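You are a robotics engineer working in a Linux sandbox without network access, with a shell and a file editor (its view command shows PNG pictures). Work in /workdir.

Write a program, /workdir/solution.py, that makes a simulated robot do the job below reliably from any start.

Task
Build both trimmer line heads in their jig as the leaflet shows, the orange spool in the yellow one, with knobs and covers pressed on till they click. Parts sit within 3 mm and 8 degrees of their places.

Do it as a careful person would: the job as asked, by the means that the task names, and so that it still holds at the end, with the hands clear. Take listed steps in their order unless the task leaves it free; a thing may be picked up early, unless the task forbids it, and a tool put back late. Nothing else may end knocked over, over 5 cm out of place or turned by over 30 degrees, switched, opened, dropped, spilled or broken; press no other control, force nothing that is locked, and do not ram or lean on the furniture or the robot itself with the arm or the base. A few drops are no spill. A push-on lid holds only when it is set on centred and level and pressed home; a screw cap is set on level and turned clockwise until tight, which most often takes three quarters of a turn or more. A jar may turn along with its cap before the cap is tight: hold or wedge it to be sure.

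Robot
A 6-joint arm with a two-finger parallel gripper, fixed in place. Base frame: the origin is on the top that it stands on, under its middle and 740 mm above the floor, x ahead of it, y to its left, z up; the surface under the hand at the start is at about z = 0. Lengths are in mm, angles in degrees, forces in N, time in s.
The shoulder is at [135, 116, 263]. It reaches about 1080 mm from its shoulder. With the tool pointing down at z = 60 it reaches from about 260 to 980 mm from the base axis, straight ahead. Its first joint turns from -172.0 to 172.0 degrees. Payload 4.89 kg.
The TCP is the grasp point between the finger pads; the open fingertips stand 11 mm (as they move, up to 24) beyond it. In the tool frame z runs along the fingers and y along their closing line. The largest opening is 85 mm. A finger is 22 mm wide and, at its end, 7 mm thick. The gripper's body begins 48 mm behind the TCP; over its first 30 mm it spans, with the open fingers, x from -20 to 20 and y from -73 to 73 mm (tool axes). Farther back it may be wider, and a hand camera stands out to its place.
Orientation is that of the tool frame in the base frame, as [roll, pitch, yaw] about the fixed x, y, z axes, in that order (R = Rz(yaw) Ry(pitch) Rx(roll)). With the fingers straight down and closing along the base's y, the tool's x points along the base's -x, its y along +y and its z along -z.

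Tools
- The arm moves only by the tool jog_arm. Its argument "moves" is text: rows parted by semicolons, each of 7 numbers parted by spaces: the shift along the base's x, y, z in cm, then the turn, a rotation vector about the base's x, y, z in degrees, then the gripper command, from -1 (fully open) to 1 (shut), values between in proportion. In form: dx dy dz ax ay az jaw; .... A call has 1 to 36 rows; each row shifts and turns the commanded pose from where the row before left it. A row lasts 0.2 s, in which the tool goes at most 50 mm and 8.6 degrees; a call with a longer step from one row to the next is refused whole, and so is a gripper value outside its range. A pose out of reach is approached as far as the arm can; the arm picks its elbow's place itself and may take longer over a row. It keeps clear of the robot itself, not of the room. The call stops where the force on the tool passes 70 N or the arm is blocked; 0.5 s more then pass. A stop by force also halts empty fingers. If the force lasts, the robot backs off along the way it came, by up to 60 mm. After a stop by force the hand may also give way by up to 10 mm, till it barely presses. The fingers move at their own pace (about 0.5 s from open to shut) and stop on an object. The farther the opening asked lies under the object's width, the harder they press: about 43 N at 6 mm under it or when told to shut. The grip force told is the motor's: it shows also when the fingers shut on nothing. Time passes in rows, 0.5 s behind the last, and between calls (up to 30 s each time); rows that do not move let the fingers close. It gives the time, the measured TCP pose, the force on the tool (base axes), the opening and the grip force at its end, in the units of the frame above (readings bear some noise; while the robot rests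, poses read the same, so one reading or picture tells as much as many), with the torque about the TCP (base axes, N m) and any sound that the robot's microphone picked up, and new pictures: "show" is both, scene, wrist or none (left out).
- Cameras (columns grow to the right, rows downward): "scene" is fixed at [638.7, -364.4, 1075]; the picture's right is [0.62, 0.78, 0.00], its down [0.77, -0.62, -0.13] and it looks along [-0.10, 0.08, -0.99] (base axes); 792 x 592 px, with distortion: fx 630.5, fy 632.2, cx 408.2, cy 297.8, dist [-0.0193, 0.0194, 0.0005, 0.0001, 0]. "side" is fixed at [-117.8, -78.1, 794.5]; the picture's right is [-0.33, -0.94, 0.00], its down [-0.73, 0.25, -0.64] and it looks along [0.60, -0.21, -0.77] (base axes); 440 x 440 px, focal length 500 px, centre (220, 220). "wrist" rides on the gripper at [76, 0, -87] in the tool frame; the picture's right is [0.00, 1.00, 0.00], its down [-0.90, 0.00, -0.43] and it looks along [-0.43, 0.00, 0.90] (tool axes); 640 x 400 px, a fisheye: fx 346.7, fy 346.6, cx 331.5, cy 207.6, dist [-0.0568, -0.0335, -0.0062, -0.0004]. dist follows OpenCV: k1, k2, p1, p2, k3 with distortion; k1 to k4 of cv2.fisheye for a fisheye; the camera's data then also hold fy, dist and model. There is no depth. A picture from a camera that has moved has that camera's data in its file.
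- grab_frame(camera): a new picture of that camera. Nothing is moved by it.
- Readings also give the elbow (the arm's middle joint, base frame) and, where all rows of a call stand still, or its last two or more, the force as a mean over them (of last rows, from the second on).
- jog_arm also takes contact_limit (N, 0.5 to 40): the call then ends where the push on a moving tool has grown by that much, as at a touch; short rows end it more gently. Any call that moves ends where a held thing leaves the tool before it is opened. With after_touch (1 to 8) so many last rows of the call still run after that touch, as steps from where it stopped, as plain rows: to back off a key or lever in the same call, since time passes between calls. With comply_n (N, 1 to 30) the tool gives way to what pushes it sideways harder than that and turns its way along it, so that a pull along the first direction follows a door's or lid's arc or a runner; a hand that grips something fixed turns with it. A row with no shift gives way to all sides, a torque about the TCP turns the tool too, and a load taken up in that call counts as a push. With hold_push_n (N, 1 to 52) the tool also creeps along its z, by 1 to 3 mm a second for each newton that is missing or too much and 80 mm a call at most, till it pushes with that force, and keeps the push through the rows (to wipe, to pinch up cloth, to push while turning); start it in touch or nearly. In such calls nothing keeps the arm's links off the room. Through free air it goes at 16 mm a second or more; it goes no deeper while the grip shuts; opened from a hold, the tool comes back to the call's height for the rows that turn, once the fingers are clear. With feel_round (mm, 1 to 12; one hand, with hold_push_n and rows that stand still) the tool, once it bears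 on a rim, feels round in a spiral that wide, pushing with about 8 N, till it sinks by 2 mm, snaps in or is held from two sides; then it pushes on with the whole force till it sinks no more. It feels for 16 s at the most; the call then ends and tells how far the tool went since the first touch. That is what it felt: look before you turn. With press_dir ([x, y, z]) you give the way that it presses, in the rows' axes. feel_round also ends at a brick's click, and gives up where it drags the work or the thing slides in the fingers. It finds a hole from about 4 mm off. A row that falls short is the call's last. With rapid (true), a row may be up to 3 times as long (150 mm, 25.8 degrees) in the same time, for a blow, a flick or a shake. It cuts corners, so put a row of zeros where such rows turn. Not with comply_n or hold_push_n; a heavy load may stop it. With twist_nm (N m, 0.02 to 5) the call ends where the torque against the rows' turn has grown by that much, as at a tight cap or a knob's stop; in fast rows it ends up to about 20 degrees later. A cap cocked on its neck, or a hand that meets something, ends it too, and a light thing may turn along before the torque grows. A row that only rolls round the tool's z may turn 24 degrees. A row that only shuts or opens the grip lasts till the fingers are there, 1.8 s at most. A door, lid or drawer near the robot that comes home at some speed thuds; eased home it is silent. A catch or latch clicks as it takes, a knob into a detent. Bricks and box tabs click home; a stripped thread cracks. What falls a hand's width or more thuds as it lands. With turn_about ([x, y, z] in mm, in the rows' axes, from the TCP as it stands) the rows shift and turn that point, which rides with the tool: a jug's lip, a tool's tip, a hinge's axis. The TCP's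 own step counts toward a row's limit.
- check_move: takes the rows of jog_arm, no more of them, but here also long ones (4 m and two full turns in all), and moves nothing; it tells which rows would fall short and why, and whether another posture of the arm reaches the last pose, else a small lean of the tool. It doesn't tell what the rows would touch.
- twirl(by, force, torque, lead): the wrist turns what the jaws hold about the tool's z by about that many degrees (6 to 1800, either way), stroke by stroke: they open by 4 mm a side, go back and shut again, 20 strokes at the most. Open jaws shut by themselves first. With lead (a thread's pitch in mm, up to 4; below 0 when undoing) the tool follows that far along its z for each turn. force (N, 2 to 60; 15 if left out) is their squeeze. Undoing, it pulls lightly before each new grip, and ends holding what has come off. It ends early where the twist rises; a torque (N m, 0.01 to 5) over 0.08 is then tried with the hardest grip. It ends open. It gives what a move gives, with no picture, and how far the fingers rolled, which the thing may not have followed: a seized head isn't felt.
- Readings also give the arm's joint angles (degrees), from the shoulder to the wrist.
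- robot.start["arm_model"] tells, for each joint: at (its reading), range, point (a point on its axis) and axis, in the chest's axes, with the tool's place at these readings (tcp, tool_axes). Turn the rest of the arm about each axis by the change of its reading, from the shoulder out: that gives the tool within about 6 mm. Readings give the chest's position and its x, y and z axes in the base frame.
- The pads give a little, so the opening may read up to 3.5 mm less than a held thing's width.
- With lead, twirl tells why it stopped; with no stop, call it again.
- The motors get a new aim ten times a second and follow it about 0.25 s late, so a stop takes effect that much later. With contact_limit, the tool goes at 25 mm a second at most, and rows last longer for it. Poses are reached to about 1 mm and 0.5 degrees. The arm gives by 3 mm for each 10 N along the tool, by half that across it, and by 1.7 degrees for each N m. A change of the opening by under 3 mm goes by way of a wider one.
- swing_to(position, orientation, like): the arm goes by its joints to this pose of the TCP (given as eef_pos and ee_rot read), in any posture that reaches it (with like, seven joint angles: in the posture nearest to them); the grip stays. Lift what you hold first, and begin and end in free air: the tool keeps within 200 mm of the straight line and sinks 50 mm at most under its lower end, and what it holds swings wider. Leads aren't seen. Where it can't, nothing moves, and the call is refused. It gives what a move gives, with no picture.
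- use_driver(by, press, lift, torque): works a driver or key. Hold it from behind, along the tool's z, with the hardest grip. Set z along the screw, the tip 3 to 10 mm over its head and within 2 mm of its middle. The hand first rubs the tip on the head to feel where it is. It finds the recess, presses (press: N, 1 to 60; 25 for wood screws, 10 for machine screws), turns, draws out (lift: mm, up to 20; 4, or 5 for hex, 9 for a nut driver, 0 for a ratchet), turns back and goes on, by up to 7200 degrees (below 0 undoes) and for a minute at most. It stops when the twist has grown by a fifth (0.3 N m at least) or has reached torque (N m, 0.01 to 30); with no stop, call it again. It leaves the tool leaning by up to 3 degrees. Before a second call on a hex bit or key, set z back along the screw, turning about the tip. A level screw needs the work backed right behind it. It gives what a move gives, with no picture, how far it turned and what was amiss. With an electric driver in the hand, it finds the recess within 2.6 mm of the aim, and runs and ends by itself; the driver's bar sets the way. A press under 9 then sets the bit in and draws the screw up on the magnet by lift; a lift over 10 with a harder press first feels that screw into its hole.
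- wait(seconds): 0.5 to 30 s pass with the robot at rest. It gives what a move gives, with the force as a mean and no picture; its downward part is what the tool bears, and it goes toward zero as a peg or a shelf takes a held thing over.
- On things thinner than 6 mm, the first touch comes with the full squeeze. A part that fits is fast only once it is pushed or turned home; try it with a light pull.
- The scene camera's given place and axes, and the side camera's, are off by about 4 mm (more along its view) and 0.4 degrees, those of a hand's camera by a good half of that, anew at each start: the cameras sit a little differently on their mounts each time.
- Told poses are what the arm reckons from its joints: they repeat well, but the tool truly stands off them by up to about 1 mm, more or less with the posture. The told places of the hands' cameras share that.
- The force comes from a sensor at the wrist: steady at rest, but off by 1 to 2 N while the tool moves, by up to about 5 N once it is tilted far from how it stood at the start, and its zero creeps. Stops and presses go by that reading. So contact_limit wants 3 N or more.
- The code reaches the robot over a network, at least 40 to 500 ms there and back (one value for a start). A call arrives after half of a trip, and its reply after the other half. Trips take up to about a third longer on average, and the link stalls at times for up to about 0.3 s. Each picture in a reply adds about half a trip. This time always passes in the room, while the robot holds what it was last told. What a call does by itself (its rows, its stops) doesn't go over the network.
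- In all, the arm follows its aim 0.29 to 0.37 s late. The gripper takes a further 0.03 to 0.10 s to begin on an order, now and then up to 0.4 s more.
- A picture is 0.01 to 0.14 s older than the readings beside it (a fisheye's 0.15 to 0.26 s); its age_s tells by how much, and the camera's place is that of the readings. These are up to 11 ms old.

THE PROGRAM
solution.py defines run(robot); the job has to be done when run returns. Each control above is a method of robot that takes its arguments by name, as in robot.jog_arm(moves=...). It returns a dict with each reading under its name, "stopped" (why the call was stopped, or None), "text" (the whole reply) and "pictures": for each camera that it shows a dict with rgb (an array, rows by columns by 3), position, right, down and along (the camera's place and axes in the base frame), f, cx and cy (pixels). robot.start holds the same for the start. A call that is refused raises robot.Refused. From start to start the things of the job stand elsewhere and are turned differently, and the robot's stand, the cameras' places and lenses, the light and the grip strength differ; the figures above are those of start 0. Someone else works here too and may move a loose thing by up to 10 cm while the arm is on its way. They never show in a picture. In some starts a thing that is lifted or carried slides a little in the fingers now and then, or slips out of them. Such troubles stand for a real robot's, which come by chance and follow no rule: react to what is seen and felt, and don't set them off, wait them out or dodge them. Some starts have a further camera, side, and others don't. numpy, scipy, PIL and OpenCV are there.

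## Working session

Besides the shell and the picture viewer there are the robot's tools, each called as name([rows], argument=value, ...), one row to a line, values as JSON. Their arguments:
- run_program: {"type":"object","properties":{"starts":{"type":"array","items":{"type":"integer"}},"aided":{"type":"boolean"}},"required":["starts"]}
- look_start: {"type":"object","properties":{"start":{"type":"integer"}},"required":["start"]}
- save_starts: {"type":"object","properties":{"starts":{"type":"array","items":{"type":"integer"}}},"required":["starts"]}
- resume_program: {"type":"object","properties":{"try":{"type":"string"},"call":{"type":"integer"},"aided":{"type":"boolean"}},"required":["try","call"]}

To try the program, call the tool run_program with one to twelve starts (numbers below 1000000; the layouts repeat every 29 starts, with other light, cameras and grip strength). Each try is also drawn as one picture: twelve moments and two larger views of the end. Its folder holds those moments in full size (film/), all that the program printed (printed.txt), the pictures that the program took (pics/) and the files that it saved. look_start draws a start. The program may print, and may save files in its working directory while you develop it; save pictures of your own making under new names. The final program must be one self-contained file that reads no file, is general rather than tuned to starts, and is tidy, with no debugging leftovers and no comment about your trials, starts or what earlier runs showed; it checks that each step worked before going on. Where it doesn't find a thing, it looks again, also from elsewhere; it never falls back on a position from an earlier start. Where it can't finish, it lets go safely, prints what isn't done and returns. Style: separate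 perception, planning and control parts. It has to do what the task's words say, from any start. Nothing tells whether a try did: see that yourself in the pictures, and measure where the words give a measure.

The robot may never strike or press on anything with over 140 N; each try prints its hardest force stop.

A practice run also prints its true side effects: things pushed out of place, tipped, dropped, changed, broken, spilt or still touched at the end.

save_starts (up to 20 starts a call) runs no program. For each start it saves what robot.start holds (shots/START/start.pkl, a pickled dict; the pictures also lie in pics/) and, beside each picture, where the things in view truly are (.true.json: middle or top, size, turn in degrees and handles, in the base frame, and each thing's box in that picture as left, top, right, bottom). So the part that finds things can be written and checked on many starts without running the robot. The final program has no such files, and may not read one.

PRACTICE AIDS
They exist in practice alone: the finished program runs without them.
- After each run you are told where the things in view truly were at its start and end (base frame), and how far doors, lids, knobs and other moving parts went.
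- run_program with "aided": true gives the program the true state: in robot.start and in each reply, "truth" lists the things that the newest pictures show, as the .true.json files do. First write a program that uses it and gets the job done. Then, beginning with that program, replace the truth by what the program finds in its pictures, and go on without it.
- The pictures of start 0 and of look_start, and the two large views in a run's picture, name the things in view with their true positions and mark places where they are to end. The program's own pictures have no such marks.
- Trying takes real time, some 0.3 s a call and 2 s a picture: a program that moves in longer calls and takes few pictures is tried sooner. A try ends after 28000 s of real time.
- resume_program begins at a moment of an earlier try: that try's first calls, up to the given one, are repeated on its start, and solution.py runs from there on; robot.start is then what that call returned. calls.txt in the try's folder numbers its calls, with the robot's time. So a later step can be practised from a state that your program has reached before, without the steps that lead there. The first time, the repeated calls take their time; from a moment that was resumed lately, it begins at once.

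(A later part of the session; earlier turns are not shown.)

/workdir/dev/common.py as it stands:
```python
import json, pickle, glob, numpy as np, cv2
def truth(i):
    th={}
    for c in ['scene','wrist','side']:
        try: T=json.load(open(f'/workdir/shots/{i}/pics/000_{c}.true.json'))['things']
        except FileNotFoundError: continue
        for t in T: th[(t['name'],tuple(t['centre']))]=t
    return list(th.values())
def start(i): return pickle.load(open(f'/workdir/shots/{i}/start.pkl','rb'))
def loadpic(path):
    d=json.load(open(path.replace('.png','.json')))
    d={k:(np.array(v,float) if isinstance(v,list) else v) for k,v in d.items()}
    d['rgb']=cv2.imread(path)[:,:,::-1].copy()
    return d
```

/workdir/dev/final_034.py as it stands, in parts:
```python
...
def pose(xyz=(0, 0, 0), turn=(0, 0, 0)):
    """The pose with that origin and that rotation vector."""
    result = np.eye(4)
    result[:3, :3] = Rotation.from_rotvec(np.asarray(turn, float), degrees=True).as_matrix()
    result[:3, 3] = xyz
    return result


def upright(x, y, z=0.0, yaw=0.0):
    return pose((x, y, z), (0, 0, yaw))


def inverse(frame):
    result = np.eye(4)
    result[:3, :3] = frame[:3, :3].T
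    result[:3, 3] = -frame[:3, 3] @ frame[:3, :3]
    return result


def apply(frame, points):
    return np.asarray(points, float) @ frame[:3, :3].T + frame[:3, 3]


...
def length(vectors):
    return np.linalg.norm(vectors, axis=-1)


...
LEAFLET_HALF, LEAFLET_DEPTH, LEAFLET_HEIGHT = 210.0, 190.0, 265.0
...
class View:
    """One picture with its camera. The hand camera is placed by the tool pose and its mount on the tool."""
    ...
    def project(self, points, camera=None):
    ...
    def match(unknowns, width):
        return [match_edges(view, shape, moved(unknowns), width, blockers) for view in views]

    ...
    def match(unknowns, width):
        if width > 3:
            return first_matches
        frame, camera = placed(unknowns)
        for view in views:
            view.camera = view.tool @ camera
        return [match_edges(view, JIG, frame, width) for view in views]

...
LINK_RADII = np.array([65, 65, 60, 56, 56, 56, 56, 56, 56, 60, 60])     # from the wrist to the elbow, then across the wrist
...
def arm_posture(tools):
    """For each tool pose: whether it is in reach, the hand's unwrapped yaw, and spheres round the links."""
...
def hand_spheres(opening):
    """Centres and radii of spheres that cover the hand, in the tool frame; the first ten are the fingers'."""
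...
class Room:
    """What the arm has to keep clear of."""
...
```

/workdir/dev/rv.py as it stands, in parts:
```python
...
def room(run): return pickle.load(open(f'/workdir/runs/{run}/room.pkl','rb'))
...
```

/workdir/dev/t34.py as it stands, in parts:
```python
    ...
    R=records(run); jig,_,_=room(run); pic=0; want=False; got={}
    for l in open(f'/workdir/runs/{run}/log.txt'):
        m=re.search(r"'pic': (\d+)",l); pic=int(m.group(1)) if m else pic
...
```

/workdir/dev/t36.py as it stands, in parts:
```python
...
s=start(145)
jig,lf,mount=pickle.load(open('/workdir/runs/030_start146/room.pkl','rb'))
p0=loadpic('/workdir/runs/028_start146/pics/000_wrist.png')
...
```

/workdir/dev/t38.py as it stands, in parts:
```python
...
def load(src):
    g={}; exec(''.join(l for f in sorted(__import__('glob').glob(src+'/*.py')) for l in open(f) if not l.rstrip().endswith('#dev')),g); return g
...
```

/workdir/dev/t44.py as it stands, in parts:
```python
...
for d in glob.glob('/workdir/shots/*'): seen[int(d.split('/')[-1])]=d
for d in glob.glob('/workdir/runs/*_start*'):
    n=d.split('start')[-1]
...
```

```bash
cd /workdir; cat src/20_planning.py
```

```text
# ======================================================================================
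# Planning
# ======================================================================================

CLEARANCE = 7.0
ELBOW_ROOM = 40.0       # the gap that is kept while the room is known only roughly
FULL_OPENING = 85.0
CAMERA_SEAT = np.array([76.0, 0.0, -87.0])      # in the tool frame
SHOULDER = np.array([60.0, 0.0, 263.0])         # on the first joint's axis
UPPER_ARM, FOREARM, SIDE_STEP, WRIST_LINK, HAND_LENGTH = 425.0, 392.0, 134.0, 100.0, 242.0
LINK_RADII = np.array([65, 65, 60, 56, 56, 56, 56, 56, 56, 60, 60])     # from the wrist to the elbow, then across the wrist


def straight(start, goal, step):
    """Poses along the line to the goal, at most step mm and 8 degrees apart."""
    shift, turn = goal[:3, 3] - start[:3, 3], turn_between(start, goal)
    count = int(max(1, np.ceil(length(shift) / step), np.ceil(length(turn) / 8.0)))
    turned = shifted(start, -start[:3, 3])
    return [pose(start[:3, 3] + shift * share, turn * share) @ turned for share in np.arange(1, count + 1) / count]


def arm_posture(tools):
    """For each tool pose: whether it is in reach, the hand's unwrapped yaw, and spheres round the links."""
    tool_x, tool_z = tools[:, :3, 0], tools[:, :3, 2]
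    wrist = tools[:, :3, 3] - HAND_LENGTH * tool_z - SHOULDER
    base_turn = np.degrees(np.arctan2(wrist[:, 1], wrist[:, 0]) - np.arcsin(SIDE_STEP / np.maximum(length(wrist[:, :2]), SIDE_STEP)))
    outward = np.stack([np.cos(np.radians(base_turn)), np.sin(np.radians(base_turn)), 0 * base_turn], axis=1)
    sideways = np.cross(UP, outward)
    link = unit(np.cross(sideways, tool_z))
    roll = np.degrees(np.arctan2((np.cross(link, tool_x) * tool_z).sum(axis=1), (link * tool_x).sum(axis=1)))
    forearm_end = wrist + WRIST_LINK * link - SIDE_STEP * sideways
    out, span = (forearm_end * outward).sum(axis=1), length(forearm_end)
    rise = np.arctan2(forearm_end[:, 2], out) + np.arccos(
        np.clip((UPPER_ARM ** 2 + span ** 2 - FOREARM ** 2) / (2 * UPPER_ARM * span), -1, 1))
    elbow = UPPER_ARM * (np.cos(rise)[:, None] * outward + np.sin(rise)[:, None] * UP)
    in_reach = (out > 125) & (span < UPPER_ARM + FOREARM - 7) & (abs(roll) < 168)
    in_reach &= (base_turn > -130) & (base_turn < 165)      # the arm cannot pass the post
    links = [forearm_end + share * (elbow - forearm_end) for share in np.linspace(0, 1, 9)]
    links += [forearm_end + share * SIDE_STEP * sideways for share in (0.5, 1)]
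    return in_reach, base_turn + 180 - roll, np.stack(links, axis=1) + SHOULDER


def hand_spheres(opening):
    """Centres and radii of spheres that cover the hand, in the tool frame; the first ten are the fingers'."""
    gap, tip = opening / 2, fingertip(opening)
    finger = np.array([(-6, gap + 4, tip - 5, 6), (6, gap + 4, tip - 5, 6), (0, gap + 7, tip - 18, 12),
                       (0, gap + 13, tip - 38, 17), (0, 44 + gap / 5, -62, 22)])
    body = [(0, 0, -75, 38), (0, 0, -112, 46), (0, 0, -155, 46), (0, 0, -198, 48), (0, 0, -242, 62),
            (88, 0, -105, 32), (52, 0, -118, 26), (-52, 0, -100, 27)]
    spheres = np.vstack([finger, finger * [1, -1, 1, 1], body])
    return spheres[:, :3], spheres[:, 3]


def finger_points(opening):
    """Points that fill the fingers and the front of the gripper's body, in the tool frame."""
    gap, tip = opening / 2, fingertip(opening)
    boxes = [((-11, gap, tip - 37), (11, gap + 7, tip), (7, 3, 11)), ((-8, gap + 10, tip - 37), (8, gap + 12.5, tip - 6), (5, 2, 8)),
             ((-18, gap, tip - 50), (18, gap + 39, tip - 37), (8, 9, 2)), ((-20, 0, -78), (20, 73, -48), (5, 9, 2))]
    points = np.array([point for low, high, counts in boxes for point in itertools.product(*map(np.linspace, low, high, counts))])
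    return np.vstack([points, points * [1, -1, 1]])


def box_distance(points, low, high):
    return length(np.maximum(np.maximum(low - points, points - high), 0))


class Room:
    """What the arm has to keep clear of."""

    def __init__(self, jig, leaflet):
        self.jig, self.leaflet = jig, leaflet
        self.loose = []         # the parts that have been seen on the table
        self.placed = []        # the parts in the jig

    def fixed_distance(self, points):
        """How far the points are from the leaflet, the wall behind it, and the robot's stand."""
        x, y, z = np.moveaxis(apply(inverse(self.leaflet), points), -1, 0)
        face = (z * LEAFLET_DEPTH - (y + 8) * LEAFLET_HEIGHT) / np.hypot(LEAFLET_DEPTH, LEAFLET_HEIGHT)
        outside = np.stack([np.maximum(np.maximum(face, -8 - y), z - LEAFLET_HEIGHT - 5), abs(x) - LEAFLET_HALF - 12], axis=-1)
        leaflet = np.where(outside.max(axis=-1) > 0, length(np.maximum(outside, 0)), outside.max(axis=-1))
        wall = (points - apply(self.leaflet, (0, LEAFLET_DEPTH, 0))) @ self.jig[:3, 1]
        plinth = box_distance(points, PLINTH[0] * [1, 1, 0], PLINTH[1])
        column = np.maximum(length(points[..., :2] - SHOULDER[:2]) - 70, points[..., 2] - SHOULDER[2] - 80)
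        return np.min([leaflet, wall, plinth, column, length(points[..., :2] - CAMERA_POST) - 25], axis=0)

    def clearance(self, tools, opening, without=None, fingers=True):
        """For each tool pose, the least gap between the arm and the room; far below zero if out of reach.

        Unless fingers is set, the fingers may reach in among the parts.
        """
        tools = np.asarray(tools)
        in_reach, _, links = arm_posture(tools)
        centres, radii = hand_spheres(opening)
        points = centres @ tools[:, :3, :3].transpose(0, 2, 1) + tools[:, None, :3, 3]
        gaps = box_distance(apply(inverse(self.jig), points), [*-PLATE_HALF, 0], [*PLATE_HALF, RING_TOP])
        for part in self.loose + self.placed:
            if part is not without:
                beside, above = length((points - part.middle)[..., :2]) - part.radius, points[..., 2] - part.top
                gaps = np.minimum(gaps, np.hypot(np.maximum(beside, 0), np.maximum(above, 0)))
        gaps[:, 10:] = np.minimum(gaps[:, 10:], points[:, 10:, 2])
        gaps[:, :0 if fingers else 10] = np.inf
        gaps = (np.minimum(gaps, self.fixed_distance(points)) - radii).min(axis=1)
        return np.where(in_reach, np.minimum(gaps, (self.fixed_distance(links) - LINK_RADII).min(axis=1)), -100.0)

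    def solids(self, place, loose=True):
        """The shapes and poses of the things near a place, with or without the loose ones."""
        parts = [part for part in self.placed + self.loose * loose if length((part.middle - place)[:2]) < part.radius + 75]
        return [(JIG, self.jig)] + [(part.kind.shape, part.pose) for part in parts]

    def relief(self, place):
        """A function that gives the height of what lies under points near the place, with a small margin."""
        step, count = 0.7, 130
        across = np.arange(-count, count + 1) * step
        grid = np.stack(np.meshgrid(place[0] + across, place[1] + across, 0.0, indexing="ij"), axis=-1)[:, :, 0]
        heights = np.zeros(grid.shape[:2])
        for shape, frame in self.solids(place):
            ground = apply(inverse(frame), grid)
            for z in np.arange(0.5, apply(frame, shape.edges[:, :3])[:, 2].max() + 25, 1.2):
                heights = np.maximum(heights, (z + 1.2) * shape.solid(ground + z * frame[2, :3]))
        heights = cv2.dilate(heights, cv2.getStructuringElement(cv2.MORPH_ELLIPSE, (5, 5)))

        def height_under(points):
            cells = np.clip(np.rint((points - place) / step).astype(int) + count, 0, 2 * count)
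            return heights[cells[..., 0], cells[..., 1]]
        return height_under

    def is_free(self, places, radius):
        """Whether discs of that radius on the table touch nothing that is known."""
        gaps = np.minimum(self.fixed_distance(places * [1, 1, 0]),
                          box_distance(apply(inverse(self.jig), places)[..., :2], -PLATE_HALF, PLATE_HALF))
        for part in self.loose:
            gaps = np.minimum(gaps, length((places - part.middle)[..., :2]) - part.radius)
        return gaps > radius

    def travel_height(self):
        """A height at which anything passes over the parts, loose or placed."""
        return max([40.0] + [part.top for part in self.placed + self.loose]) + 9.0


def lowest_point(tool, opening, load=None):
    """The height of the lowest point of the fingertips, and of the held part if there is one."""
    tips = apply(tool, [(x, y, fingertip(opening)) for x in (-11, 11) for y in (-opening / 2, opening / 2)])
    return np.vstack([tips, apply(tool, load.hull)] if load else [tips])[:, 2].min()


def unwrapped_yaw(tool):
    """The hand's yaw, counted on in full turns as far as the last joint has turned."""
    rough = arm_posture(tool[None])[1][0]
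    return rough + wrap(yaw_of(tool) - rough)


def traverse(start, goal, bend):
    """Poses from start to goal, straight (bend 0) or round the base (bend 1), within the wrist's range."""
    ends = np.array([start[:3, 3], goal[:3, 3]]) - SHOULDER
    radii, bearings = length(ends[:, :2]), np.degrees(np.arctan2(ends[:, 1], ends[:, 0]))
    yaws = [unwrapped_yaw(start), unwrapped_yaw(goal)]
    first, last = (pose(turn=(0, 0, -yaw)) @ shifted(end, -end[:3, 3]) for yaw, end in zip(yaws, (start, goal)))
    tip = turn_between(first, last)
    way = length(ends[1] - ends[0]) * (1 + 0.7 * bend)
    count = int(np.ceil(max(1, way / 36, np.hypot(yaws[1] - yaws[0], length(tip)) / 7.5)))
    poses = []
    for share in np.arange(1, count + 1) / count:
        line = ends[0] + share * (ends[1] - ends[0])
        curve = np.interp(share, (0, 1), radii) * heading(np.interp(share, (0, 1), bearings)) + line[2] * UP
        place = SHOULDER + line + bend * (curve - line)
        poses.append(pose(place, (0, 0, np.interp(share, (0, 1), yaws))) @ pose(turn=tip * share) @ first)
    return poses


def plan_route(room, start, goal, openings, load=None):
    """A path to the goal that is clear at each of the openings: up, across and down."""
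    def raised(tool, height):
        """The tool lifted straight up or, where the arm has no room for that, along itself or towards the base."""
        rise = max(0.0, height - lowest_point(tool, min(openings), load))
        inward = unit((SHOULDER - tool[:3, 3]) * [1, 1, 0])
        options = [shifted(tool, rise * way / way[2]) for way in (UP, tool[:3, 2], UP + 0.2 * inward)]
        return next((option for option in options if gap([option]) > 4), options[0])

    def gap(poses):
        gaps = [room.clearance(poses, opening).min() for opening in set(openings)]
        if load:
            gaps.append(room.fixed_distance(np.array([apply(tool, load.hull[::4]) for tool in poses])).min())
        return min(gaps)

    least = np.clip(gap([raised(tool, room.travel_height()) for tool in (start, goal)]) - 1, -6, CLEARANCE)
    for extra in (0, 30, 70, 130, 200, 270):
        height = room.travel_height() + extra
        first, last = raised(start, height), raised(goal, height)
        vias = [raised(hand_pose(apply(room.jig, (x, 60, 0)), yaw), height)
                for x in (0, -170, 170) for yaw in (yaw_of(goal), yaw_of(start), yaw_of(room.jig) + 90)]
        ways = itertools.chain((traverse(first, last, bend) for bend in (0, 1)),
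                               (traverse(first, via, 1) + traverse(via, last, 1) for via in vias))
        for way in ways:
            if gap(way) > least:
                rising = straight(start, first, 30) if first[2, 3] > start[2, 3] + 0.5 else []
                sinking = straight(last, goal, 30) if last[2, 3] > goal[2, 3] + 0.5 else []
                return rising + way + sinking
    raise Trouble("there is no clear way for the arm")


def plan_escape(room, start, opening):
    """A way out of a tight place: up until the fingers are above the leaflet, then towards the jig as far as need be."""
    above = shifted(start, max(0.0, LEAFLET_HEIGHT + 25 - lowest_point(start, opening)) * UP)
    way = straight(above, shifted(above, (room.jig - above)[:3, 3] * [1, 1, 0]), 30)
    return straight(start, above, 15) + way[:np.minimum(room.clearance(way, opening), ELBOW_ROOM).argmax() + 1]


def travel_cost(start, tools):
    """Roughly the seconds that it takes to get to each tool pose."""
    turn = abs(arm_posture(tools)[1] - arm_posture(start[None])[1])
    return np.maximum(length(tools[:, :3, 3] - start[:3, 3]) / 180, turn / 38)


# ---- Grasps ----------------------------------------------------------------------------

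LEANS = np.array([-33, -22, -11, 0, 13, 26, 39, 50, 57])   # further over, the camera or the wrist meets the table
PAD_OFFSETS = (0, -3, 3, -6, 6, -8, 8, -9.5, 9.5, -11.5, 11.5, -13, 13)


@dataclass(eq=False)
class Grasp:
    """A way to take a part. Only a direct one serves to put it into the jig; after any other it is set down."""
    tool: np.ndarray
    opening: float
    least: float            # the range of the opening when the fingers have closed
    most: float
    direct: bool = False
    release_lean: float = 0.0
    rights_it: bool = True  # let go at that lean, the part will stand

    def hover(self, part):
        """The pose over the grasp at which the fingers are clear of the part."""
        return shifted(self.tool, (part.top + 8.0 - lowest_point(self.tool, self.least)) * UP)

    def is_like(self, tool):
        return length(self.tool[:3, 3] - tool[:3, 3]) < 15 and length(turn_between(self.tool, tool)) < 10


def direct_grasps(room, part, start):
    """The clear grasps of a standing part from straight above, best first."""
    kind, width = part.kind, part.kind.grip_width
    turns = np.array([90, 270] if kind.name == "eyelet" else range(0, 360, 15))
    place = part.pose[:3, 3] + (kind.grip_height + fingertip(width)) * UP
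    tools = np.array([hand_pose(place, yaw_of(part.pose) + turn) for turn in turns])
    gaps = np.min([room.clearance([shifted(tool, rise * UP) for tool in tools], width + 13, without=part) for rise in (0, 25, 50)], axis=0)
    if part in room.loose: note('   direct gaps', gaps.round())  #dev
    askew = abs(wrap(turns - 90, 180)) * kind.keyed         # a lug is to face the camera
    costs = askew / 6 + travel_cost(start, tools) + np.maximum(25 - gaps, 0) / 2
    return [Grasp(tools[index], width + 13, width - 3, width + 3, direct=True) for index in np.argsort(costs) if gaps[index] > CLEARANCE]


def pinches(part, handle, turn):
    """Grasps of one handle of the part with the tool turned like that, each with its cost; unchecked for room."""
    kind, (radius, low, high) = part.kind, handle
    held = inverse(turn) @ shifted(part.pose, -apply(part.pose, (low + high) / 2 * UP))
    core, skin = spots(segment(low * UP, high * UP, 12)), spots(circles(2.0, (radius, low), (radius, high)))
    squareness = max(abs(held[1, 2]), length(held[1, :2]))
    if kind.name == "eyelet":
        core, skin, squareness = np.vstack([core + [x, 0, 0] for x in (-4, 4)]), kind.whole.edges[:, :3], abs(held[1, :3]).max()
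    core, width = apply(held, core), np.ptp(apply(held, skin)[:, 1])
    askew = np.degrees(np.arccos(min(squareness, 1.0)))
    leans = LEANS if askew < 10 else np.degrees(np.arcsin(turn[2:3, 0]))
    ups = np.stack([np.sin(np.radians(leans)), 0 * leans, -np.cos(np.radians(leans))], axis=1)
    upness = ups @ held[:3, 2]
    tilts = np.degrees(np.arccos(np.clip(abs(upness) if kind.reversible else upness, -1, 1)))
    costs = 2.5 * np.maximum(tilts - 7, 0) + 0.15 * tilts + 0.1 * abs(leans)
    lean, up, tilt = (values[costs.argmin()] for values in (leans, ups, tilts))
    foot = (apply(held, kind.whole.edges[:, :3]) @ up).min()
    for side, depth, gap in itertools.product(PAD_OFFSETS, (-2, 0, 1.5, 3, 4.5, 6, 8, 11), (6.5, 4, 2.5)):
        overlap = np.mean((abs(core[:, :1] - side + [-3.5, 0, 3.5]) < 10) & (core[:, 2:] < depth - 1))
        fall = max(0.0, foot - (side * up[0] + depth * up[2] - 11 * abs(up[0]) - 1.5))
        if overlap > 0.21 and width + 2 * gap < FULL_OPENING:
            tool = shifted(turn, apply(part.pose, (low + high) / 2 * UP)) @ pose((side, 0, depth - fingertip(width)))
            grasp = Grasp(tool, width + 2 * gap, width - 4 if askew < 10 else 8, width + 3, False, lean, askew < 10 and tilt < 20)
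            yield costs.min() + 1.5 * askew + 60 * max(0.8 - overlap, 0) + side ** 2 / 6 + 50 / gap + 4 * fall, grasp


def other_grasps(room, part, start):
    """The clear grasps of a part that lies in any way, best first: those after which it can be stood upright."""
    axes = part.pose[:3, :3].T[0 if part.kind.name == "eyelet" else 2:]
    level = axes[abs(axes[:, 2]).argmin()]
    turns = [hand_pose((0, 0, 0), np.degrees(np.arctan2(level[1], level[0])) + yaw, lean) for yaw in np.arange(0, 360, 7.5) for lean in LEANS]
    rough = np.array([shifted(turn, part.middle - 10 * turn[:3, 2]) for turn in turns])
    costs = travel_cost(start, rough) + 0.25 * abs(np.resize(LEANS, len(turns)))
    usable = room.clearance(rough, part.kind.grip_width, fingers=False) > -12
    options = [(cost + costs[index], grasp) for index in np.flatnonzero(usable) for handle in part.kind.handles
               for cost, grasp in pinches(part, handle, turns[index])]
    height_under = room.relief(part.middle)
    fingers = functools.cache(finger_points)
    queue = sorted((cost, index, False) for index, (cost, _) in enumerate(options))
    while queue:
        cost, index, checked = heapq.heappop(queue)
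        grasp = options[index][1]
        if not checked:                 # little room under the fingers puts a grasp back in the queue
            points = apply(grasp.tool, np.vstack([fingers(round(opening)) for opening in (grasp.opening, grasp.most + 2)]))
            gap = (points[:, 2] - height_under(points)).min()
            if gap > 1.3:
                heapq.heappush(queue, (cost + 9 * max(2.8 - gap, 0), index, True))
        elif room.clearance([grasp.tool, grasp.hover(part)], grasp.opening, fingers=False).min() > 4:
            note('   cost', cost)  #dev
            yield grasp


def plan_grasps(room, part, start):
    """The clear grasps of a part, best first."""
    if not part.astray:
        yield from direct_grasps(room, part, start)[:6]
    yield from other_grasps(room, part, start)


def plan_set_down(room, load, lean, start, opening, green):
    """Tool poses with that lean that put the held part on a free place, from where it can be taken directly."""
    kind = load.kind
    places = apply(room.jig, np.array(list(itertools.product(np.arange(-360, 361, 24), np.arange(-168, 241, 24), [0]))))
    places = places[room.is_free(places, kind.radius + 28) & green(places, kind.radius + 14)]
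    places = places[np.argsort(length(places - start[:3, 3]) + 0.6 * length(places - room.jig[:3, 3]))]
    for place, turn in itertools.product(places[:80], (0, 45, -45, 90, -90, 135, -135, 180)):
        tool = hand_pose((0, 0, 0), yaw_of(start) + turn, lean)
        tool = shifted(tool, (place - apply(tool, load.middle)) * [1, 1, 0] - lowest_point(tool, opening, load) * UP)
        if room.clearance([tool, shifted(tool, 50 * UP)], opening + 10).min() > 5:
            standing = Part(kind, load.colour, upright(*place[:2], yaw=yaw_of(tool @ load.pose)))
            if len(direct_grasps(room, standing, tool)) > (0 if kind.name == "eyelet" else 12):
                yield tool


# ---- Viewpoints ------------------------------------------------------------------------

def in_field(tools, points):
    """For each tool pose and point: whether the hand camera sees it well, past the fingers."""
    rays = points - (tools[:, :3, :3] @ CAMERA_SEAT + tools[:, :3, 3])[:, None]
    x, y, z = np.moveaxis(rays @ tools[:, :3, :3], -1, 0)
    angle = np.degrees(np.arctan2(-x, z))
    return (angle > 0) & (angle < 31) & (abs(y) < 0.8 * z) & (length(rays) < 380) & (length(rays[..., :2]) < -rays[..., 2])


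def plan_view(room, point, near, opening, slant=(0, 0, 0)):
    """A clear tool pose, not far from near, from which the camera looks down on the point with about that slant."""
    slants = np.array([slant] + [size * heading(side) for size in (0.1, 0.25, 0.42, 0.6) for side in range(0, 360, 30)])
    eyes = point + np.vstack([distance * unit(UP + slants) for distance in (195, 240)])
    hidden = sum(ray_hits_box(point + 42 * heading(side), eyes, *PLINTH) for side in range(0, 360, 90))
    eye_costs = 12 * length(np.tile(slants, (2, 1)) - slant) + length(eyes - point) / 20 + 3 * hidden
    tools, costs = [], []
    for turn, lean in itertools.product(range(-150, 181, 30), (0, 12, 24, 36, -12)):
        turned = hand_pose((0, 0, 0), yaw_of(near) + turn, lean)
        x, y, z = ((point - eyes) @ turned[:3, :3]).T
        angle = np.degrees(np.arctan2(-x, z))
        for index in np.flatnonzero((angle > 6) & (angle < 26) & (abs(y) < 0.5 * z)):
            tools.append(shifted(turned, eyes[index] - apply(turned, CAMERA_SEAT)))
            costs.append(eye_costs[index] + abs(angle[index] - 14) / 8 + abs(lean) / 24)
    tools = np.array(tools)
    costs = costs + travel_cost(near, tools) + 1000 * (room.clearance(tools, opening) < CLEARANCE)
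    if costs.min() > 1000:
        raise Trouble("there is no clear viewpoint")
    return tools[costs.argmin()]


def plan_overlook(room, start):
    """A tool pose from which the camera sees the whole jig."""
    tools = np.array([hand_pose(apply(room.jig, (0, 0, 185)), yaw_of(room.jig) + turn) for turn in (90, -90, 60, -60, 120, -120)])
    costs = travel_cost(start, tools) + [0, 0, 9, 9, 9, 9] + 1000 * (room.clearance(tools, FULL_OPENING) < CLEARANCE)
    return tools[costs.argmin()]


def calibration_poses(jig):
    """Views of the jig from all round: near ones as when a part is put in, and far ones that show the leaflet's corners."""
    near = [(turn, (x, 0, 48)) for turn, x in ((0, RING_X), (90, RING_X), (90, -RING_X), (180, -RING_X), (270, -RING_X), (270, RING_X))]
    far = [(0, (-100, -50, 170)), (180, (100, -50, 170))]
    return [hand_pose(apply(jig, place), yaw_of(jig) + turn) for turn, place in near + far]


class Search:
    """Keeps track of where on the table parts may still be unseen, and picks the next viewpoint."""

    def __init__(self, room):
        self.room = room
        cells = np.array(list(itertools.product(np.arange(-560, 561, 35), np.arange(-385, 386, 35), [10.0])))
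        free = room.is_free(apply(room.jig, cells), 5)
        self.cells = apply(room.jig, cells[free])
        self.unseen = 1 / (1 + (cells[free, 0] / 380) ** 6 + (cells[free, 1] / 240) ** 6)
        grid = itertools.product(range(-480, 481, 80), range(-240, 321, 80), range(0, 360, 45), (-10, 15))
        tools = np.array([hand_pose(apply(room.jig, (x, y, 185)), yaw_of(room.jig) + yaw, lean) for x, y, yaw, lean in grid])
        self.tools = tools[room.clearance(tools, FULL_OPENING) > 3 * CLEARANCE]
        self.fields = in_field(self.tools, self.cells)

    def suspect(self, place):
        """Something may have moved to somewhere round this place."""
        self.unseen = np.maximum(self.unseen, 4 / (1 + (length(self.cells[:, :2] - place[:2]) / 100) ** 5))

    def next_viewpoint(self, start):
        index = (self.fields @ self.unseen / (8 + travel_cost(start, self.tools))).argmax()
        tool = self.tools[index]
        self.unseen[self.fields[index]] *= 0.5
        self.tools, self.fields = np.delete(self.tools, index, axis=0), np.delete(self.fields, index, axis=0)
        return tool

    def note(self, view):
        seen = in_field(view.tool[None], self.cells)[0] & view.shows(self.cells)
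        self.unseen[seen & ~behind_leaflet(view, self.room.leaflet, self.cells)] *= 0.06
```

```bash
cd /workdir/dev; cat > t45.py <<'E'
import sys, os, glob, re
from common import *
exec(open('/workdir/dev/final_034.py').read())
np.set_printoptions(precision=1,suppress=True,linewidth=200)
R='/workdir/runs/'+sys.argv[1]; jig,leaf,mount=pickle.load(open(R+'/room.pkl','rb')); room=Room(jig,leaf)
def ld(points):
    x, y, z = np.moveaxis(apply(inverse(leaf), points), -1, 0)
    face = (z * LEAFLET_DEPTH - y * LEAFLET_HEIGHT) / np.hypot(LEAFLET_DEPTH, LEAFLET_HEIGHT)
    o = np.stack([np.maximum(np.maximum(face, - y), z - LEAFLET_HEIGHT), abs(x) - LEAFLET_HALF], axis=-1)
    return np.where(o.max(axis=-1) > 0, length(np.maximum(o, 0)), o.max(axis=-1))
k=0
for l in open(R+'/log.txt'):
    if l.startswith('=====') or l.startswith('grasp') or l.startswith('FOUND'): print(l.strip()[:150])
    m=re.match(r'\s+> ([\d.]+) (\[.*?\]) (\[.*?\]) F (\[.*?\]) o ([\d.]+)',l)
    if m:
        k+=1; t=pose(eval(m[2])); t[:3,:3]=Rotation.from_euler('xyz',eval(m[3]),degrees=True).as_matrix()
        c,r=hand_spheres(float(m[5])); g=ld(apply(t,c))-r; links=arm_posture(t[None])[2][0]; gl=ld(links)-LINK_RADII
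        if min(g.min(),gl.min())<float(sys.argv[2]): print('   ',k,m[1],m[2],m[3],m[4],'hand',g.argmin(),g.min().round(),'link',gl.argmin(),gl.min().round(), l[l.find("'pic'"):].strip() if "'pic'" in l else '')
E
python3 t45.py 046_start1043 30 | cut -c1-170 | head -120
```

```text
===== yellow housing of the yellow head
grasp yellow housing direct
grasp yellow housing direct
===== red housing of the red head
grasp red housing direct
grasp red housing direct
===== eyelet of the yellow head
grasp eyelet direct
grasp eyelet direct
===== eyelet of the yellow head
grasp eyelet direct
grasp eyelet direct
===== eyelet of the red head
grasp eyelet direct
grasp eyelet direct
    113 226.20 [693.0, -469.2, 28.2] [-179.9, -0.1, -155.9] [-0.5, 0.1, 0.3] hand 6 29.0 link 0 121.0 
===== eyelet of the red head
grasp eyelet (array([ 758.49, -592.64,   26.5 ]), 146, 0, np.float64(0.0), np.False_, np.float64(32.1), np.float64(19.1))
grasp eyelet (array([ 758.92, -592.88,   26.5 ]), 146, 0, np.float64(0.0), np.False_, np.float64(32.1), np.float64(19.1))
    129 264.90 [759.0, -593.2, 49.6] [180.0, -0.1, 145.9] [-0.1, 0.5, 0.5] hand 9 18.0 link 0 37.0 
    130 265.90 [759.0, -592.8, 49.4] [180.0, -0.2, 145.9] [-0.38, 0.14, 0.75] hand 9 18.0 link 0 37.0 'pic': 45}
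    131 268.60 [759.1, -592.9, 27.3] [180.0, -0.2, 145.9] [0.1, 0.2, 0.8] hand 9 18.0 link 0 24.0 
    132 270.10 [759.1, -592.8, 27.2] [180.0, -0.1, 145.9] [0.17, 0.24, 0.96] hand 9 19.0 link 0 24.0 
    133 271.40 [759.0, -592.8, 39.0] [180.0, -0.2, 145.9] [-0.1, 0.7, -0.3] hand 9 19.0 link 0 31.0 
===== eyelet of the red head
FOUND eyelet (False, array([ 697.7, -471.1,    8.3]), 0) []
grasp eyelet direct
grasp eyelet direct
    153 338.10 [697.8, -471.6, 28.2] [-180.0, -0.1, 146.1] [-0.4, 0.5, 0.2] hand 5 27.0 link 0 118.0 
===== spring of the yellow head
grasp spring (array([ 503.26, -385.65,   27.77]), 91, 0, np.int64(0), np.True_, np.float64(31.6), np.float64(18.6))
grasp spring (array([ 503.37, -386.05,   27.77]), 87, 0, np.int64(0), np.True_, np.float64(31.6), np.float64(18.6))
===== spring of the yellow head
grasp spring direct
grasp spring direct
===== spring of the red head
grasp spring (array([ 242.25, -176.29,   28.88]), 4, -11, np.int64(-11), np.True_, np.float64(31.6), np.float64(18.6))
grasp spring (array([ 237.73, -181.99,   28.73]), 88, 13, np.int64(13), np.True_, np.float64(31.6), np.float64(18.6))
===== spring of the red head
grasp spring direct
grasp spring direct
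===== orange spool of the yellow head
grasp orange spool direct
grasp orange spool direct
===== green spool of the red head
grasp green spool direct
grasp green spool direct
===== knob of the yellow head
grasp knob direct
grasp knob direct
===== knob of the red head
grasp knob direct
grasp knob direct
===== yellow cover of the yellow head
grasp yellow cover direct
grasp yellow cover direct
===== red cover of the red head
grasp red cover direct
grasp red cover direct
```

View /workdir/runs/046_start1043/film.png

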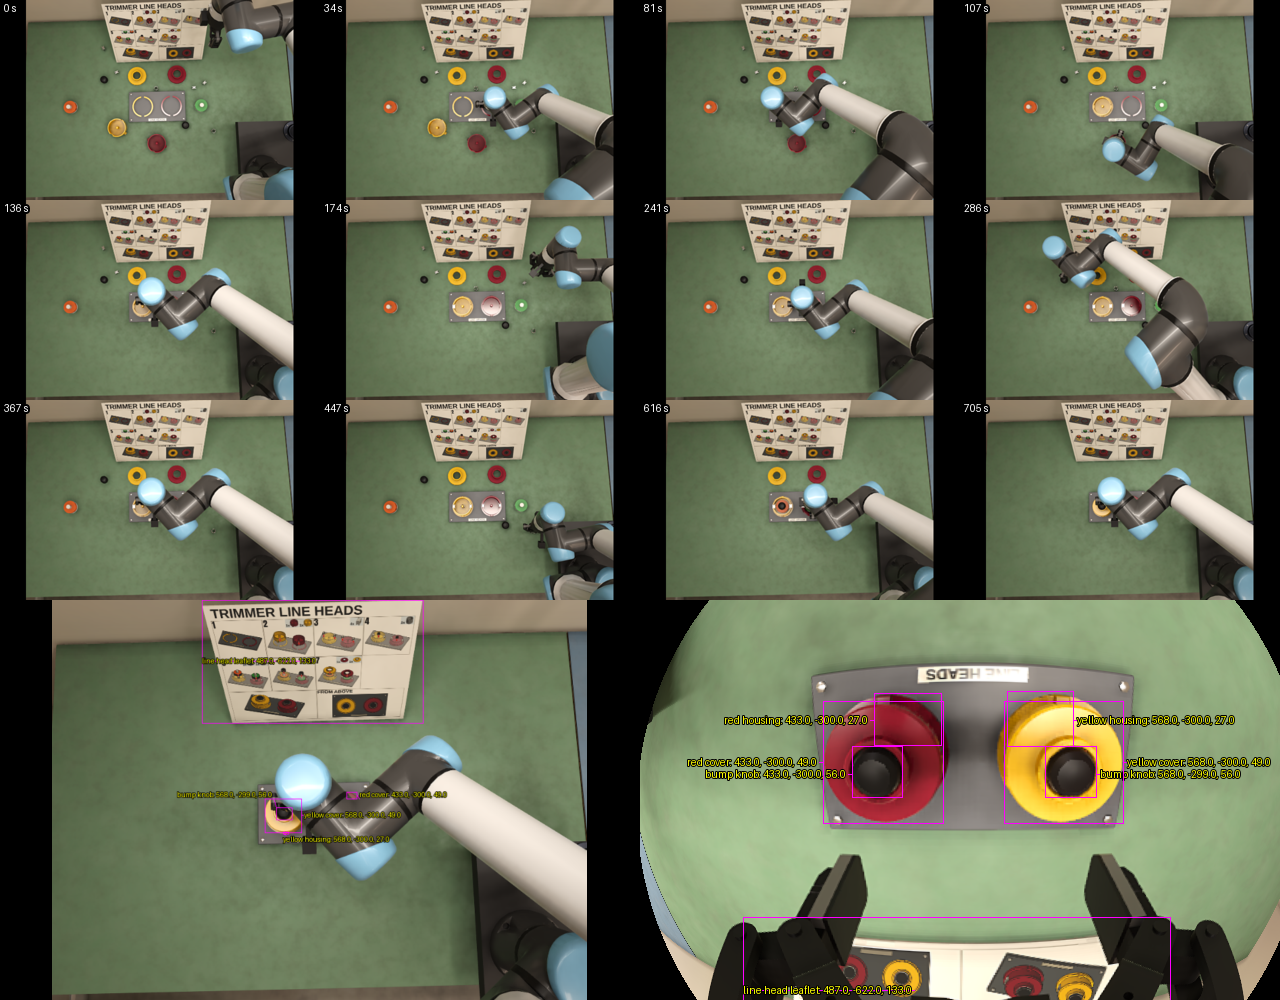

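```bash
cd /workdir/runs/046_start1043; ls film; ls pics | grep scene; grep -n -A45 'grasp eyelet (array(\[ 758.49' log.txt | cut -c1-190; python3 - <<'E'
import cv2,glob,numpy as np
fs=sorted(glob.glob('film/*'))
ims=[cv2.imread(f,0).astype(np.float32) for f in fs]
print([i.shape for i in ims][:3])
h,w=ims[0].shape
for f,i in zip(fs,ims):
    if i.shape==ims[0].shape:
        b=(slice(int(.01*h),int(.12*h)),slice(int(.3*w),int(.42*w)))
        print(f,np.round(cv2.phaseCorrelate(ims[0][b].copy(),i[b].copy())[0],2))
E
```

```text
00_0s.png
01_34s.png
02_81s.png
03_107s.png
04_136s.png
05_174s.png
06_241s.png
07_286s.png
08_367s.png
09_447s.png
10_616s.png
11_705s.png
000_scene.json
000_scene.png
176_scene.json
176_scene.png
229_scene.json
229_scene.png
270_scene.json
270_scene.png
278:grasp eyelet (array([ 758.49, -592.64,   26.5 ]), 146, 0, np.float64(0.0), np.False_, np.float64(32.1), np.float64(19.1))
279-   > 252.70 [788.8, -545.6, 93.5] [179.7, -11.7, -123.5] F [0.1, -0.5, -0.4] o 32.50 0.00   
280-   > 253.80 [789.1, -545.8, 94.0] [179.8, -11.7, -123.5] F [-0.06, 0.12, 0.02] o 32.50 0.10   {'pic': 44}
281-above eyelet (array([ 758.92, -592.88,    0.  ]), np.float64(26.13485026554219), 0.9031193494181321) []
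282-  stock yellow cover [ 594.59 -449.45    9.5 ] False 0.69 0.85 []
283-  stock eyelet [ 758.93 -592.87    8.25] False 0.90 0.57 []
284-  stock eyelet [ 758.92 -592.88    8.25] False 0.90 0.57 []
285-   direct gaps [-9. -9.]
286-   cost 57.99
287-grasp eyelet (array([ 758.92, -592.88,   26.5 ]), 146, 0, np.float64(0.0), np.False_, np.float64(32.1), np.float64(19.1))
288-   > 264.90 [759.0, -593.2, 49.6] [180.0, -0.1, 145.9] F [-0.1, 0.5, 0.5] o 32.50 0.00   
289-   > 265.90 [759.0, -592.8, 49.4] [180.0, -0.2, 145.9] F [-0.38, 0.14, 0.75] o 32.50 0.00   {'pic': 45}
290-near 0.72 []
291-two [ 758.93 -592.81    0.14] 26.11
292-settle 0 [0.07 0.01 0.06] [-0.11 -0.17  0.21]
293-   > 268.60 [759.1, -592.9, 27.3] [180.0, -0.2, 145.9] F [0.1, 0.2, 0.8] o 32.50 0.00 {'contact_limit': 5}  
294-   > 270.10 [759.1, -592.8, 27.2] [180.0, -0.1, 145.9] F [0.17, 0.24, 0.96] o 11.60 27.50   
295-   > 271.40 [759.0, -592.8, 39.0] [180.0, -0.2, 145.9] F [-0.1, 0.7, -0.3] o 11.60 27.90   
296-===== eyelet of the red head
297-   > 279.70 [692.1, -467.5, 41.3] [-179.9, 0.4, 145.9] F [0.5, 0.8, 0.7] o 11.20 27.90   
298-   > 281.90 [692.3, -467.5, 26.9] [-179.9, 0.4, 145.9] F [-0.1, 0.1, 0.5] o 11.20 27.70 {'contact_limit': 4} stopped in row 6: the force on the tool changed by as much as was asked; the 
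299-   > 283.20 [692.3, -467.5, 26.8] [-179.9, 0.4, 145.9] F [0.19, 0.15, 0.53] o 19.20 0.00   
300-   > 284.50 [692.2, -467.5, 43.5] [-179.9, 0.4, 145.9] F [-0.2, 0.2, -0.5] o 19.20 0.00   
301-SETDOWN [ 692.25 -467.63    8.09] []
302-   > 286.00 [692.2, -467.3, 78.2] [-179.9, 0.4, 145.9] F [-0.4, 0.8, 0.0] o 19.20 0.00   
303-   > 290.40 [499.8, -299.3, 185.4] [-179.7, -0.3, -89.9] F [0.0, 0.0, 0.2] o 85.10 0.10   
304-   > 291.50 [500.2, -299.1, 185.8] [-179.7, -0.3, -90.0] F [-0.05, 0.07, 0.31] o 85.10 0.00   {'pic': 46}
305-   > 294.40 [659.6, -459.7, 185.4] [179.8, 10.1, -134.9] F [-1.0, 0.4, 0.3] o 85.10 0.10   
306-   > 295.50 [659.6, -459.6, 185.3] [-180.0, 10.2, -134.8] F [-0.96, 0.83, -0.06] o 85.10 0.10   {'pic': 47}
307-  stock yellow cover [ 594.81 -450.14    9.5 ] False 0.79 0.78 []
308-  stray [ 697.7  -471.68   11.25] 13.03 False False
309-   > 299.70 [771.2, -451.5, 103.8] [179.8, -0.1, -104.9] F [-0.4, -0.1, 0.9] o 85.10 0.00   
310-   > 300.90 [771.0, -451.7, 103.9] [179.9, 0.0, -104.9] F [-0.43, -0.01, 0.81] o 85.10 0.00   {'pic': 48}
311-   > 303.10 [624.2, -451.6, 103.2] [-180.0, 0.0, -75.0] F [-0.2, 0.2, 0.2] o 85.10 0.10   
312-   > 304.20 [624.5, -451.5, 103.3] [179.9, 0.1, -75.0] F [-0.02, 0.33, 0.3] o 85.10 0.10   {'pic': 49}
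313-   > 306.50 [651.8, -385.4, 81.3] [-179.8, -24.0, -105.0] F [0.9, -0.3, -0.1] o 85.10 0.10   
314-   > 307.60 [651.8, -385.4, 81.2] [-179.8, -23.9, -105.0] F [0.97, -0.23, 0.56] o 85.10 0.00   {'pic': 50}
315-lying (array([ 697.92, -471.1 ,    7.81]), np.float64(1.2552046361526439), np.float64(0.5708238626753058), np.float64(2.0488574637405628))
316-standing eyelet 2.04
317-FOUND eyelet (False, array([ 697.7, -471.1,    8.3]), 0) []
318-  stock eyelet [ 697.68 -471.12    8.25] False 0.89 0.60 []
319-   direct gaps [15. 15.]
320-grasp eyelet direct
321-   > 330.30 [745.6, -502.2, 94.1] [180.0, -12.3, 146.0] F [-0.8, 0.7, 0.6] o 23.90 0.10   
322-   > 331.40 [745.6, -502.3, 94.5] [179.9, -12.3, 146.1] F [-0.71, 0.5, 0.47] o 23.90 0.00   {'pic': 51}
323-above eyelet (array([ 698.09, -471.14,   -0.  ]), np.float64(56.2794600182396), 0.8805691000955428) []
[(400, 640), (400, 640), (400, 640)]
film/00_0s.png [0.  0.5]
film/01_34s.png [-0.01  0.43]
film/02_81s.png [-0.01  0.39]
film/03_107s.png [-0.02  0.43]
film/04_136s.png [-0.01  0.41]
film/05_174s.png [-0.03  0.42]
film/06_241s.png [-0.02  0.41]
film/07_286s.png [-0.04 -1.16]
film/08_367s.png [-0.03 -1.16]
film/09_447s.png [-0.07 -1.13]
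film/10_616s.png [-0.03 -1.16]
film/11_705s.png [-0.07 -1.13]
```

```bash
cd /workdir/dev; cat > t46.py <<'E'
import sys, os, glob, re
from common import *
exec(open('/workdir/dev/final_034.py').read())
T=[t for t in truth(1043) if 'leaflet' in t['name']][0]; print(T)
ims=[]
for n,c in ((1043,'wrist'),(1043,'scene'),(170,'wrist'),(152,'wrist')):
    if not os.path.exists(f'/workdir/shots/{n}'): n=1139
    T=[t for t in truth(n) if 'leaflet' in t['name']][0]
    p=loadpic(f'/workdir/shots/{n}/pics/000_{c}.png'); v=View(p); im=p['rgb'][:,:,::-1].copy()
    L=upright(*T['centre'][:2],yaw=T['yaw'])@pose((0,-95,0))
    C=[(-210,0,0),(210,0,0),(210,190,265),(-210,190,265),(-210,0,0)]
    for a,b in zip(C,C[1:]):
        for q in v.project(apply(L,np.linspace(a,b,30))): cv2.circle(im,tuple(np.int32(np.round(q)).tolist()),1,(255,0,0),-1)
    ims.append(cv2.resize(im,(640,400)) if c=='wrist' else im[:400,:640] if False else cv2.resize(im,(640,400)))
cv2.imwrite('/workdir/v/a.png',np.vstack([np.hstack(ims[:2]),np.hstack(ims[2:])]))
E
python3 t46.py
```

```text
{'name': 'line head leaflet', 'centre': [486.0, -620.0, 133.0], 'size': [420.0, 193.0, 265.0], 'yaw': -179.0, 'tilt': 0, 'foot_top_z': [0.0, 265.0], 'box': [7, 58, 190, 262]}
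```

View /workdir/v/a.png

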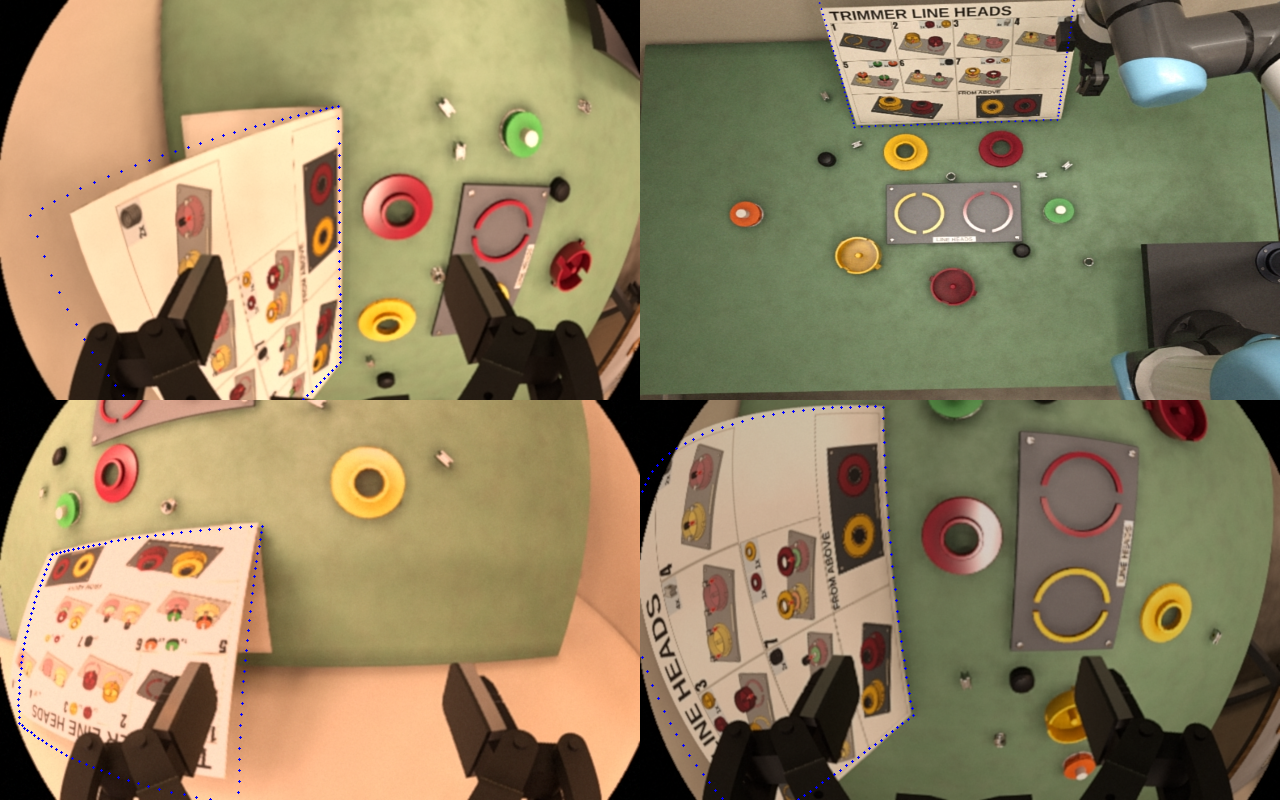

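```bash
cd /workdir/dev; sed -i 's/(210,190,265),(-210,190,265)/(210,135,265),(-210,135,265)/; s/pose((0,-95,0))/pose((0,-96.5,0))/' t46.py; sed -i 's/^    for a,b in zip(C,C\[1:\]):/    C+=[(-210,193,0),(210,193,0),(210,0,0)]\n&/' t46.py; python3 t46.py; python3 - <<'E'
from common import *
import collections
print(collections.Counter(tuple(t['size']) for n in range(29) for t in truth(n) if 'leaflet' in t['name']))
E
grep -n 'LEAFLET_DEPTH\|LEAFLET_HEIGHT' ../src/*.py | cut -c1-200; ls
```

```text
{'name': 'line head leaflet', 'centre': [486.0, -620.0, 133.0], 'size': [420.0, 193.0, 265.0], 'yaw': -179.0, 'tilt': 0, 'foot_top_z': [0.0, 265.0], 'box': [7, 58, 190, 262]}
Counter({(420.0, 193.0, 265.0): 16})
../src/05_parts.py:207:LEAFLET_HALF, LEAFLET_DEPTH, LEAFLET_HEIGHT = 210.0, 190.0, 265.0
../src/10_perception.py:364:    slope = unit(np.array([0, LEAFLET_DEPTH, LEAFLET_HEIGHT]))
../src/10_perception.py:393:    slope = np.degrees(np.arctan2(LEAFLET_HEIGHT, LEAFLET_DEPTH))
../src/10_perception.py:395:    size = np.hypot(LEAFLET_DEPTH, LEAFLET_HEIGHT)
../src/20_planning.py:78:        face = (z * LEAFLET_DEPTH - (y + 8) * LEAFLET_HEIGHT) / np.hypot(LEAFLET_DEPTH, LEAFLET_HEIGHT)
../src/20_planning.py:79:        outside = np.stack([np.maximum(np.maximum(face, -8 - y), z - LEAFLET_HEIGHT - 5), abs(x) - LEAFLET_HALF - 12], axis=-1)
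../src/20_planning.py:81:        wall = (points - apply(self.leaflet, (0, LEAFLET_DEPTH, 0))) @ self.jig[:3, 1]
../src/20_planning.py:203:    above = shifted(start, max(0.0, LEAFLET_HEIGHT + 25 - lowest_point(start, opening)) * UP)
a.pkl
a.txt
b.pkl
b.txt
build.sh
cal29.pkl
cam.py
col.py
common.py
drops.py
exp1.py
exp2.py
exp3.py
exp4.py
exp5.py
exp6.py
exp7.py
final_034.py
hooks.py
inject.py
inject2.py
jigs.pkl
kept.py
lib.py
lint.py
m2.py
measure.py
old024.py
replay.py
rv.py
sheet.py
slides.py
sol.py
summ.py
t1.py
t10.py
t11.py
t12.py
t13.py
t14.py
t15.py
t16.py
t17.py
t18.py
t19.py
t2.py
t20.py
t21.py
t22.py
t23.py
t24.py
t25.py
t26.py
t27.py
t28.py
t29.py
t3.py
t30.py
t31.py
t32.py
t33.py
t34.py
t35.py
t36.py
t37.py
t38.py
t39.py
t4.py
t40.py
t41.py
t42.py
t43.py
t44.py
t45.py
t46.py
t5.py
t6.py
t7.py
t8.py
t9.py
```

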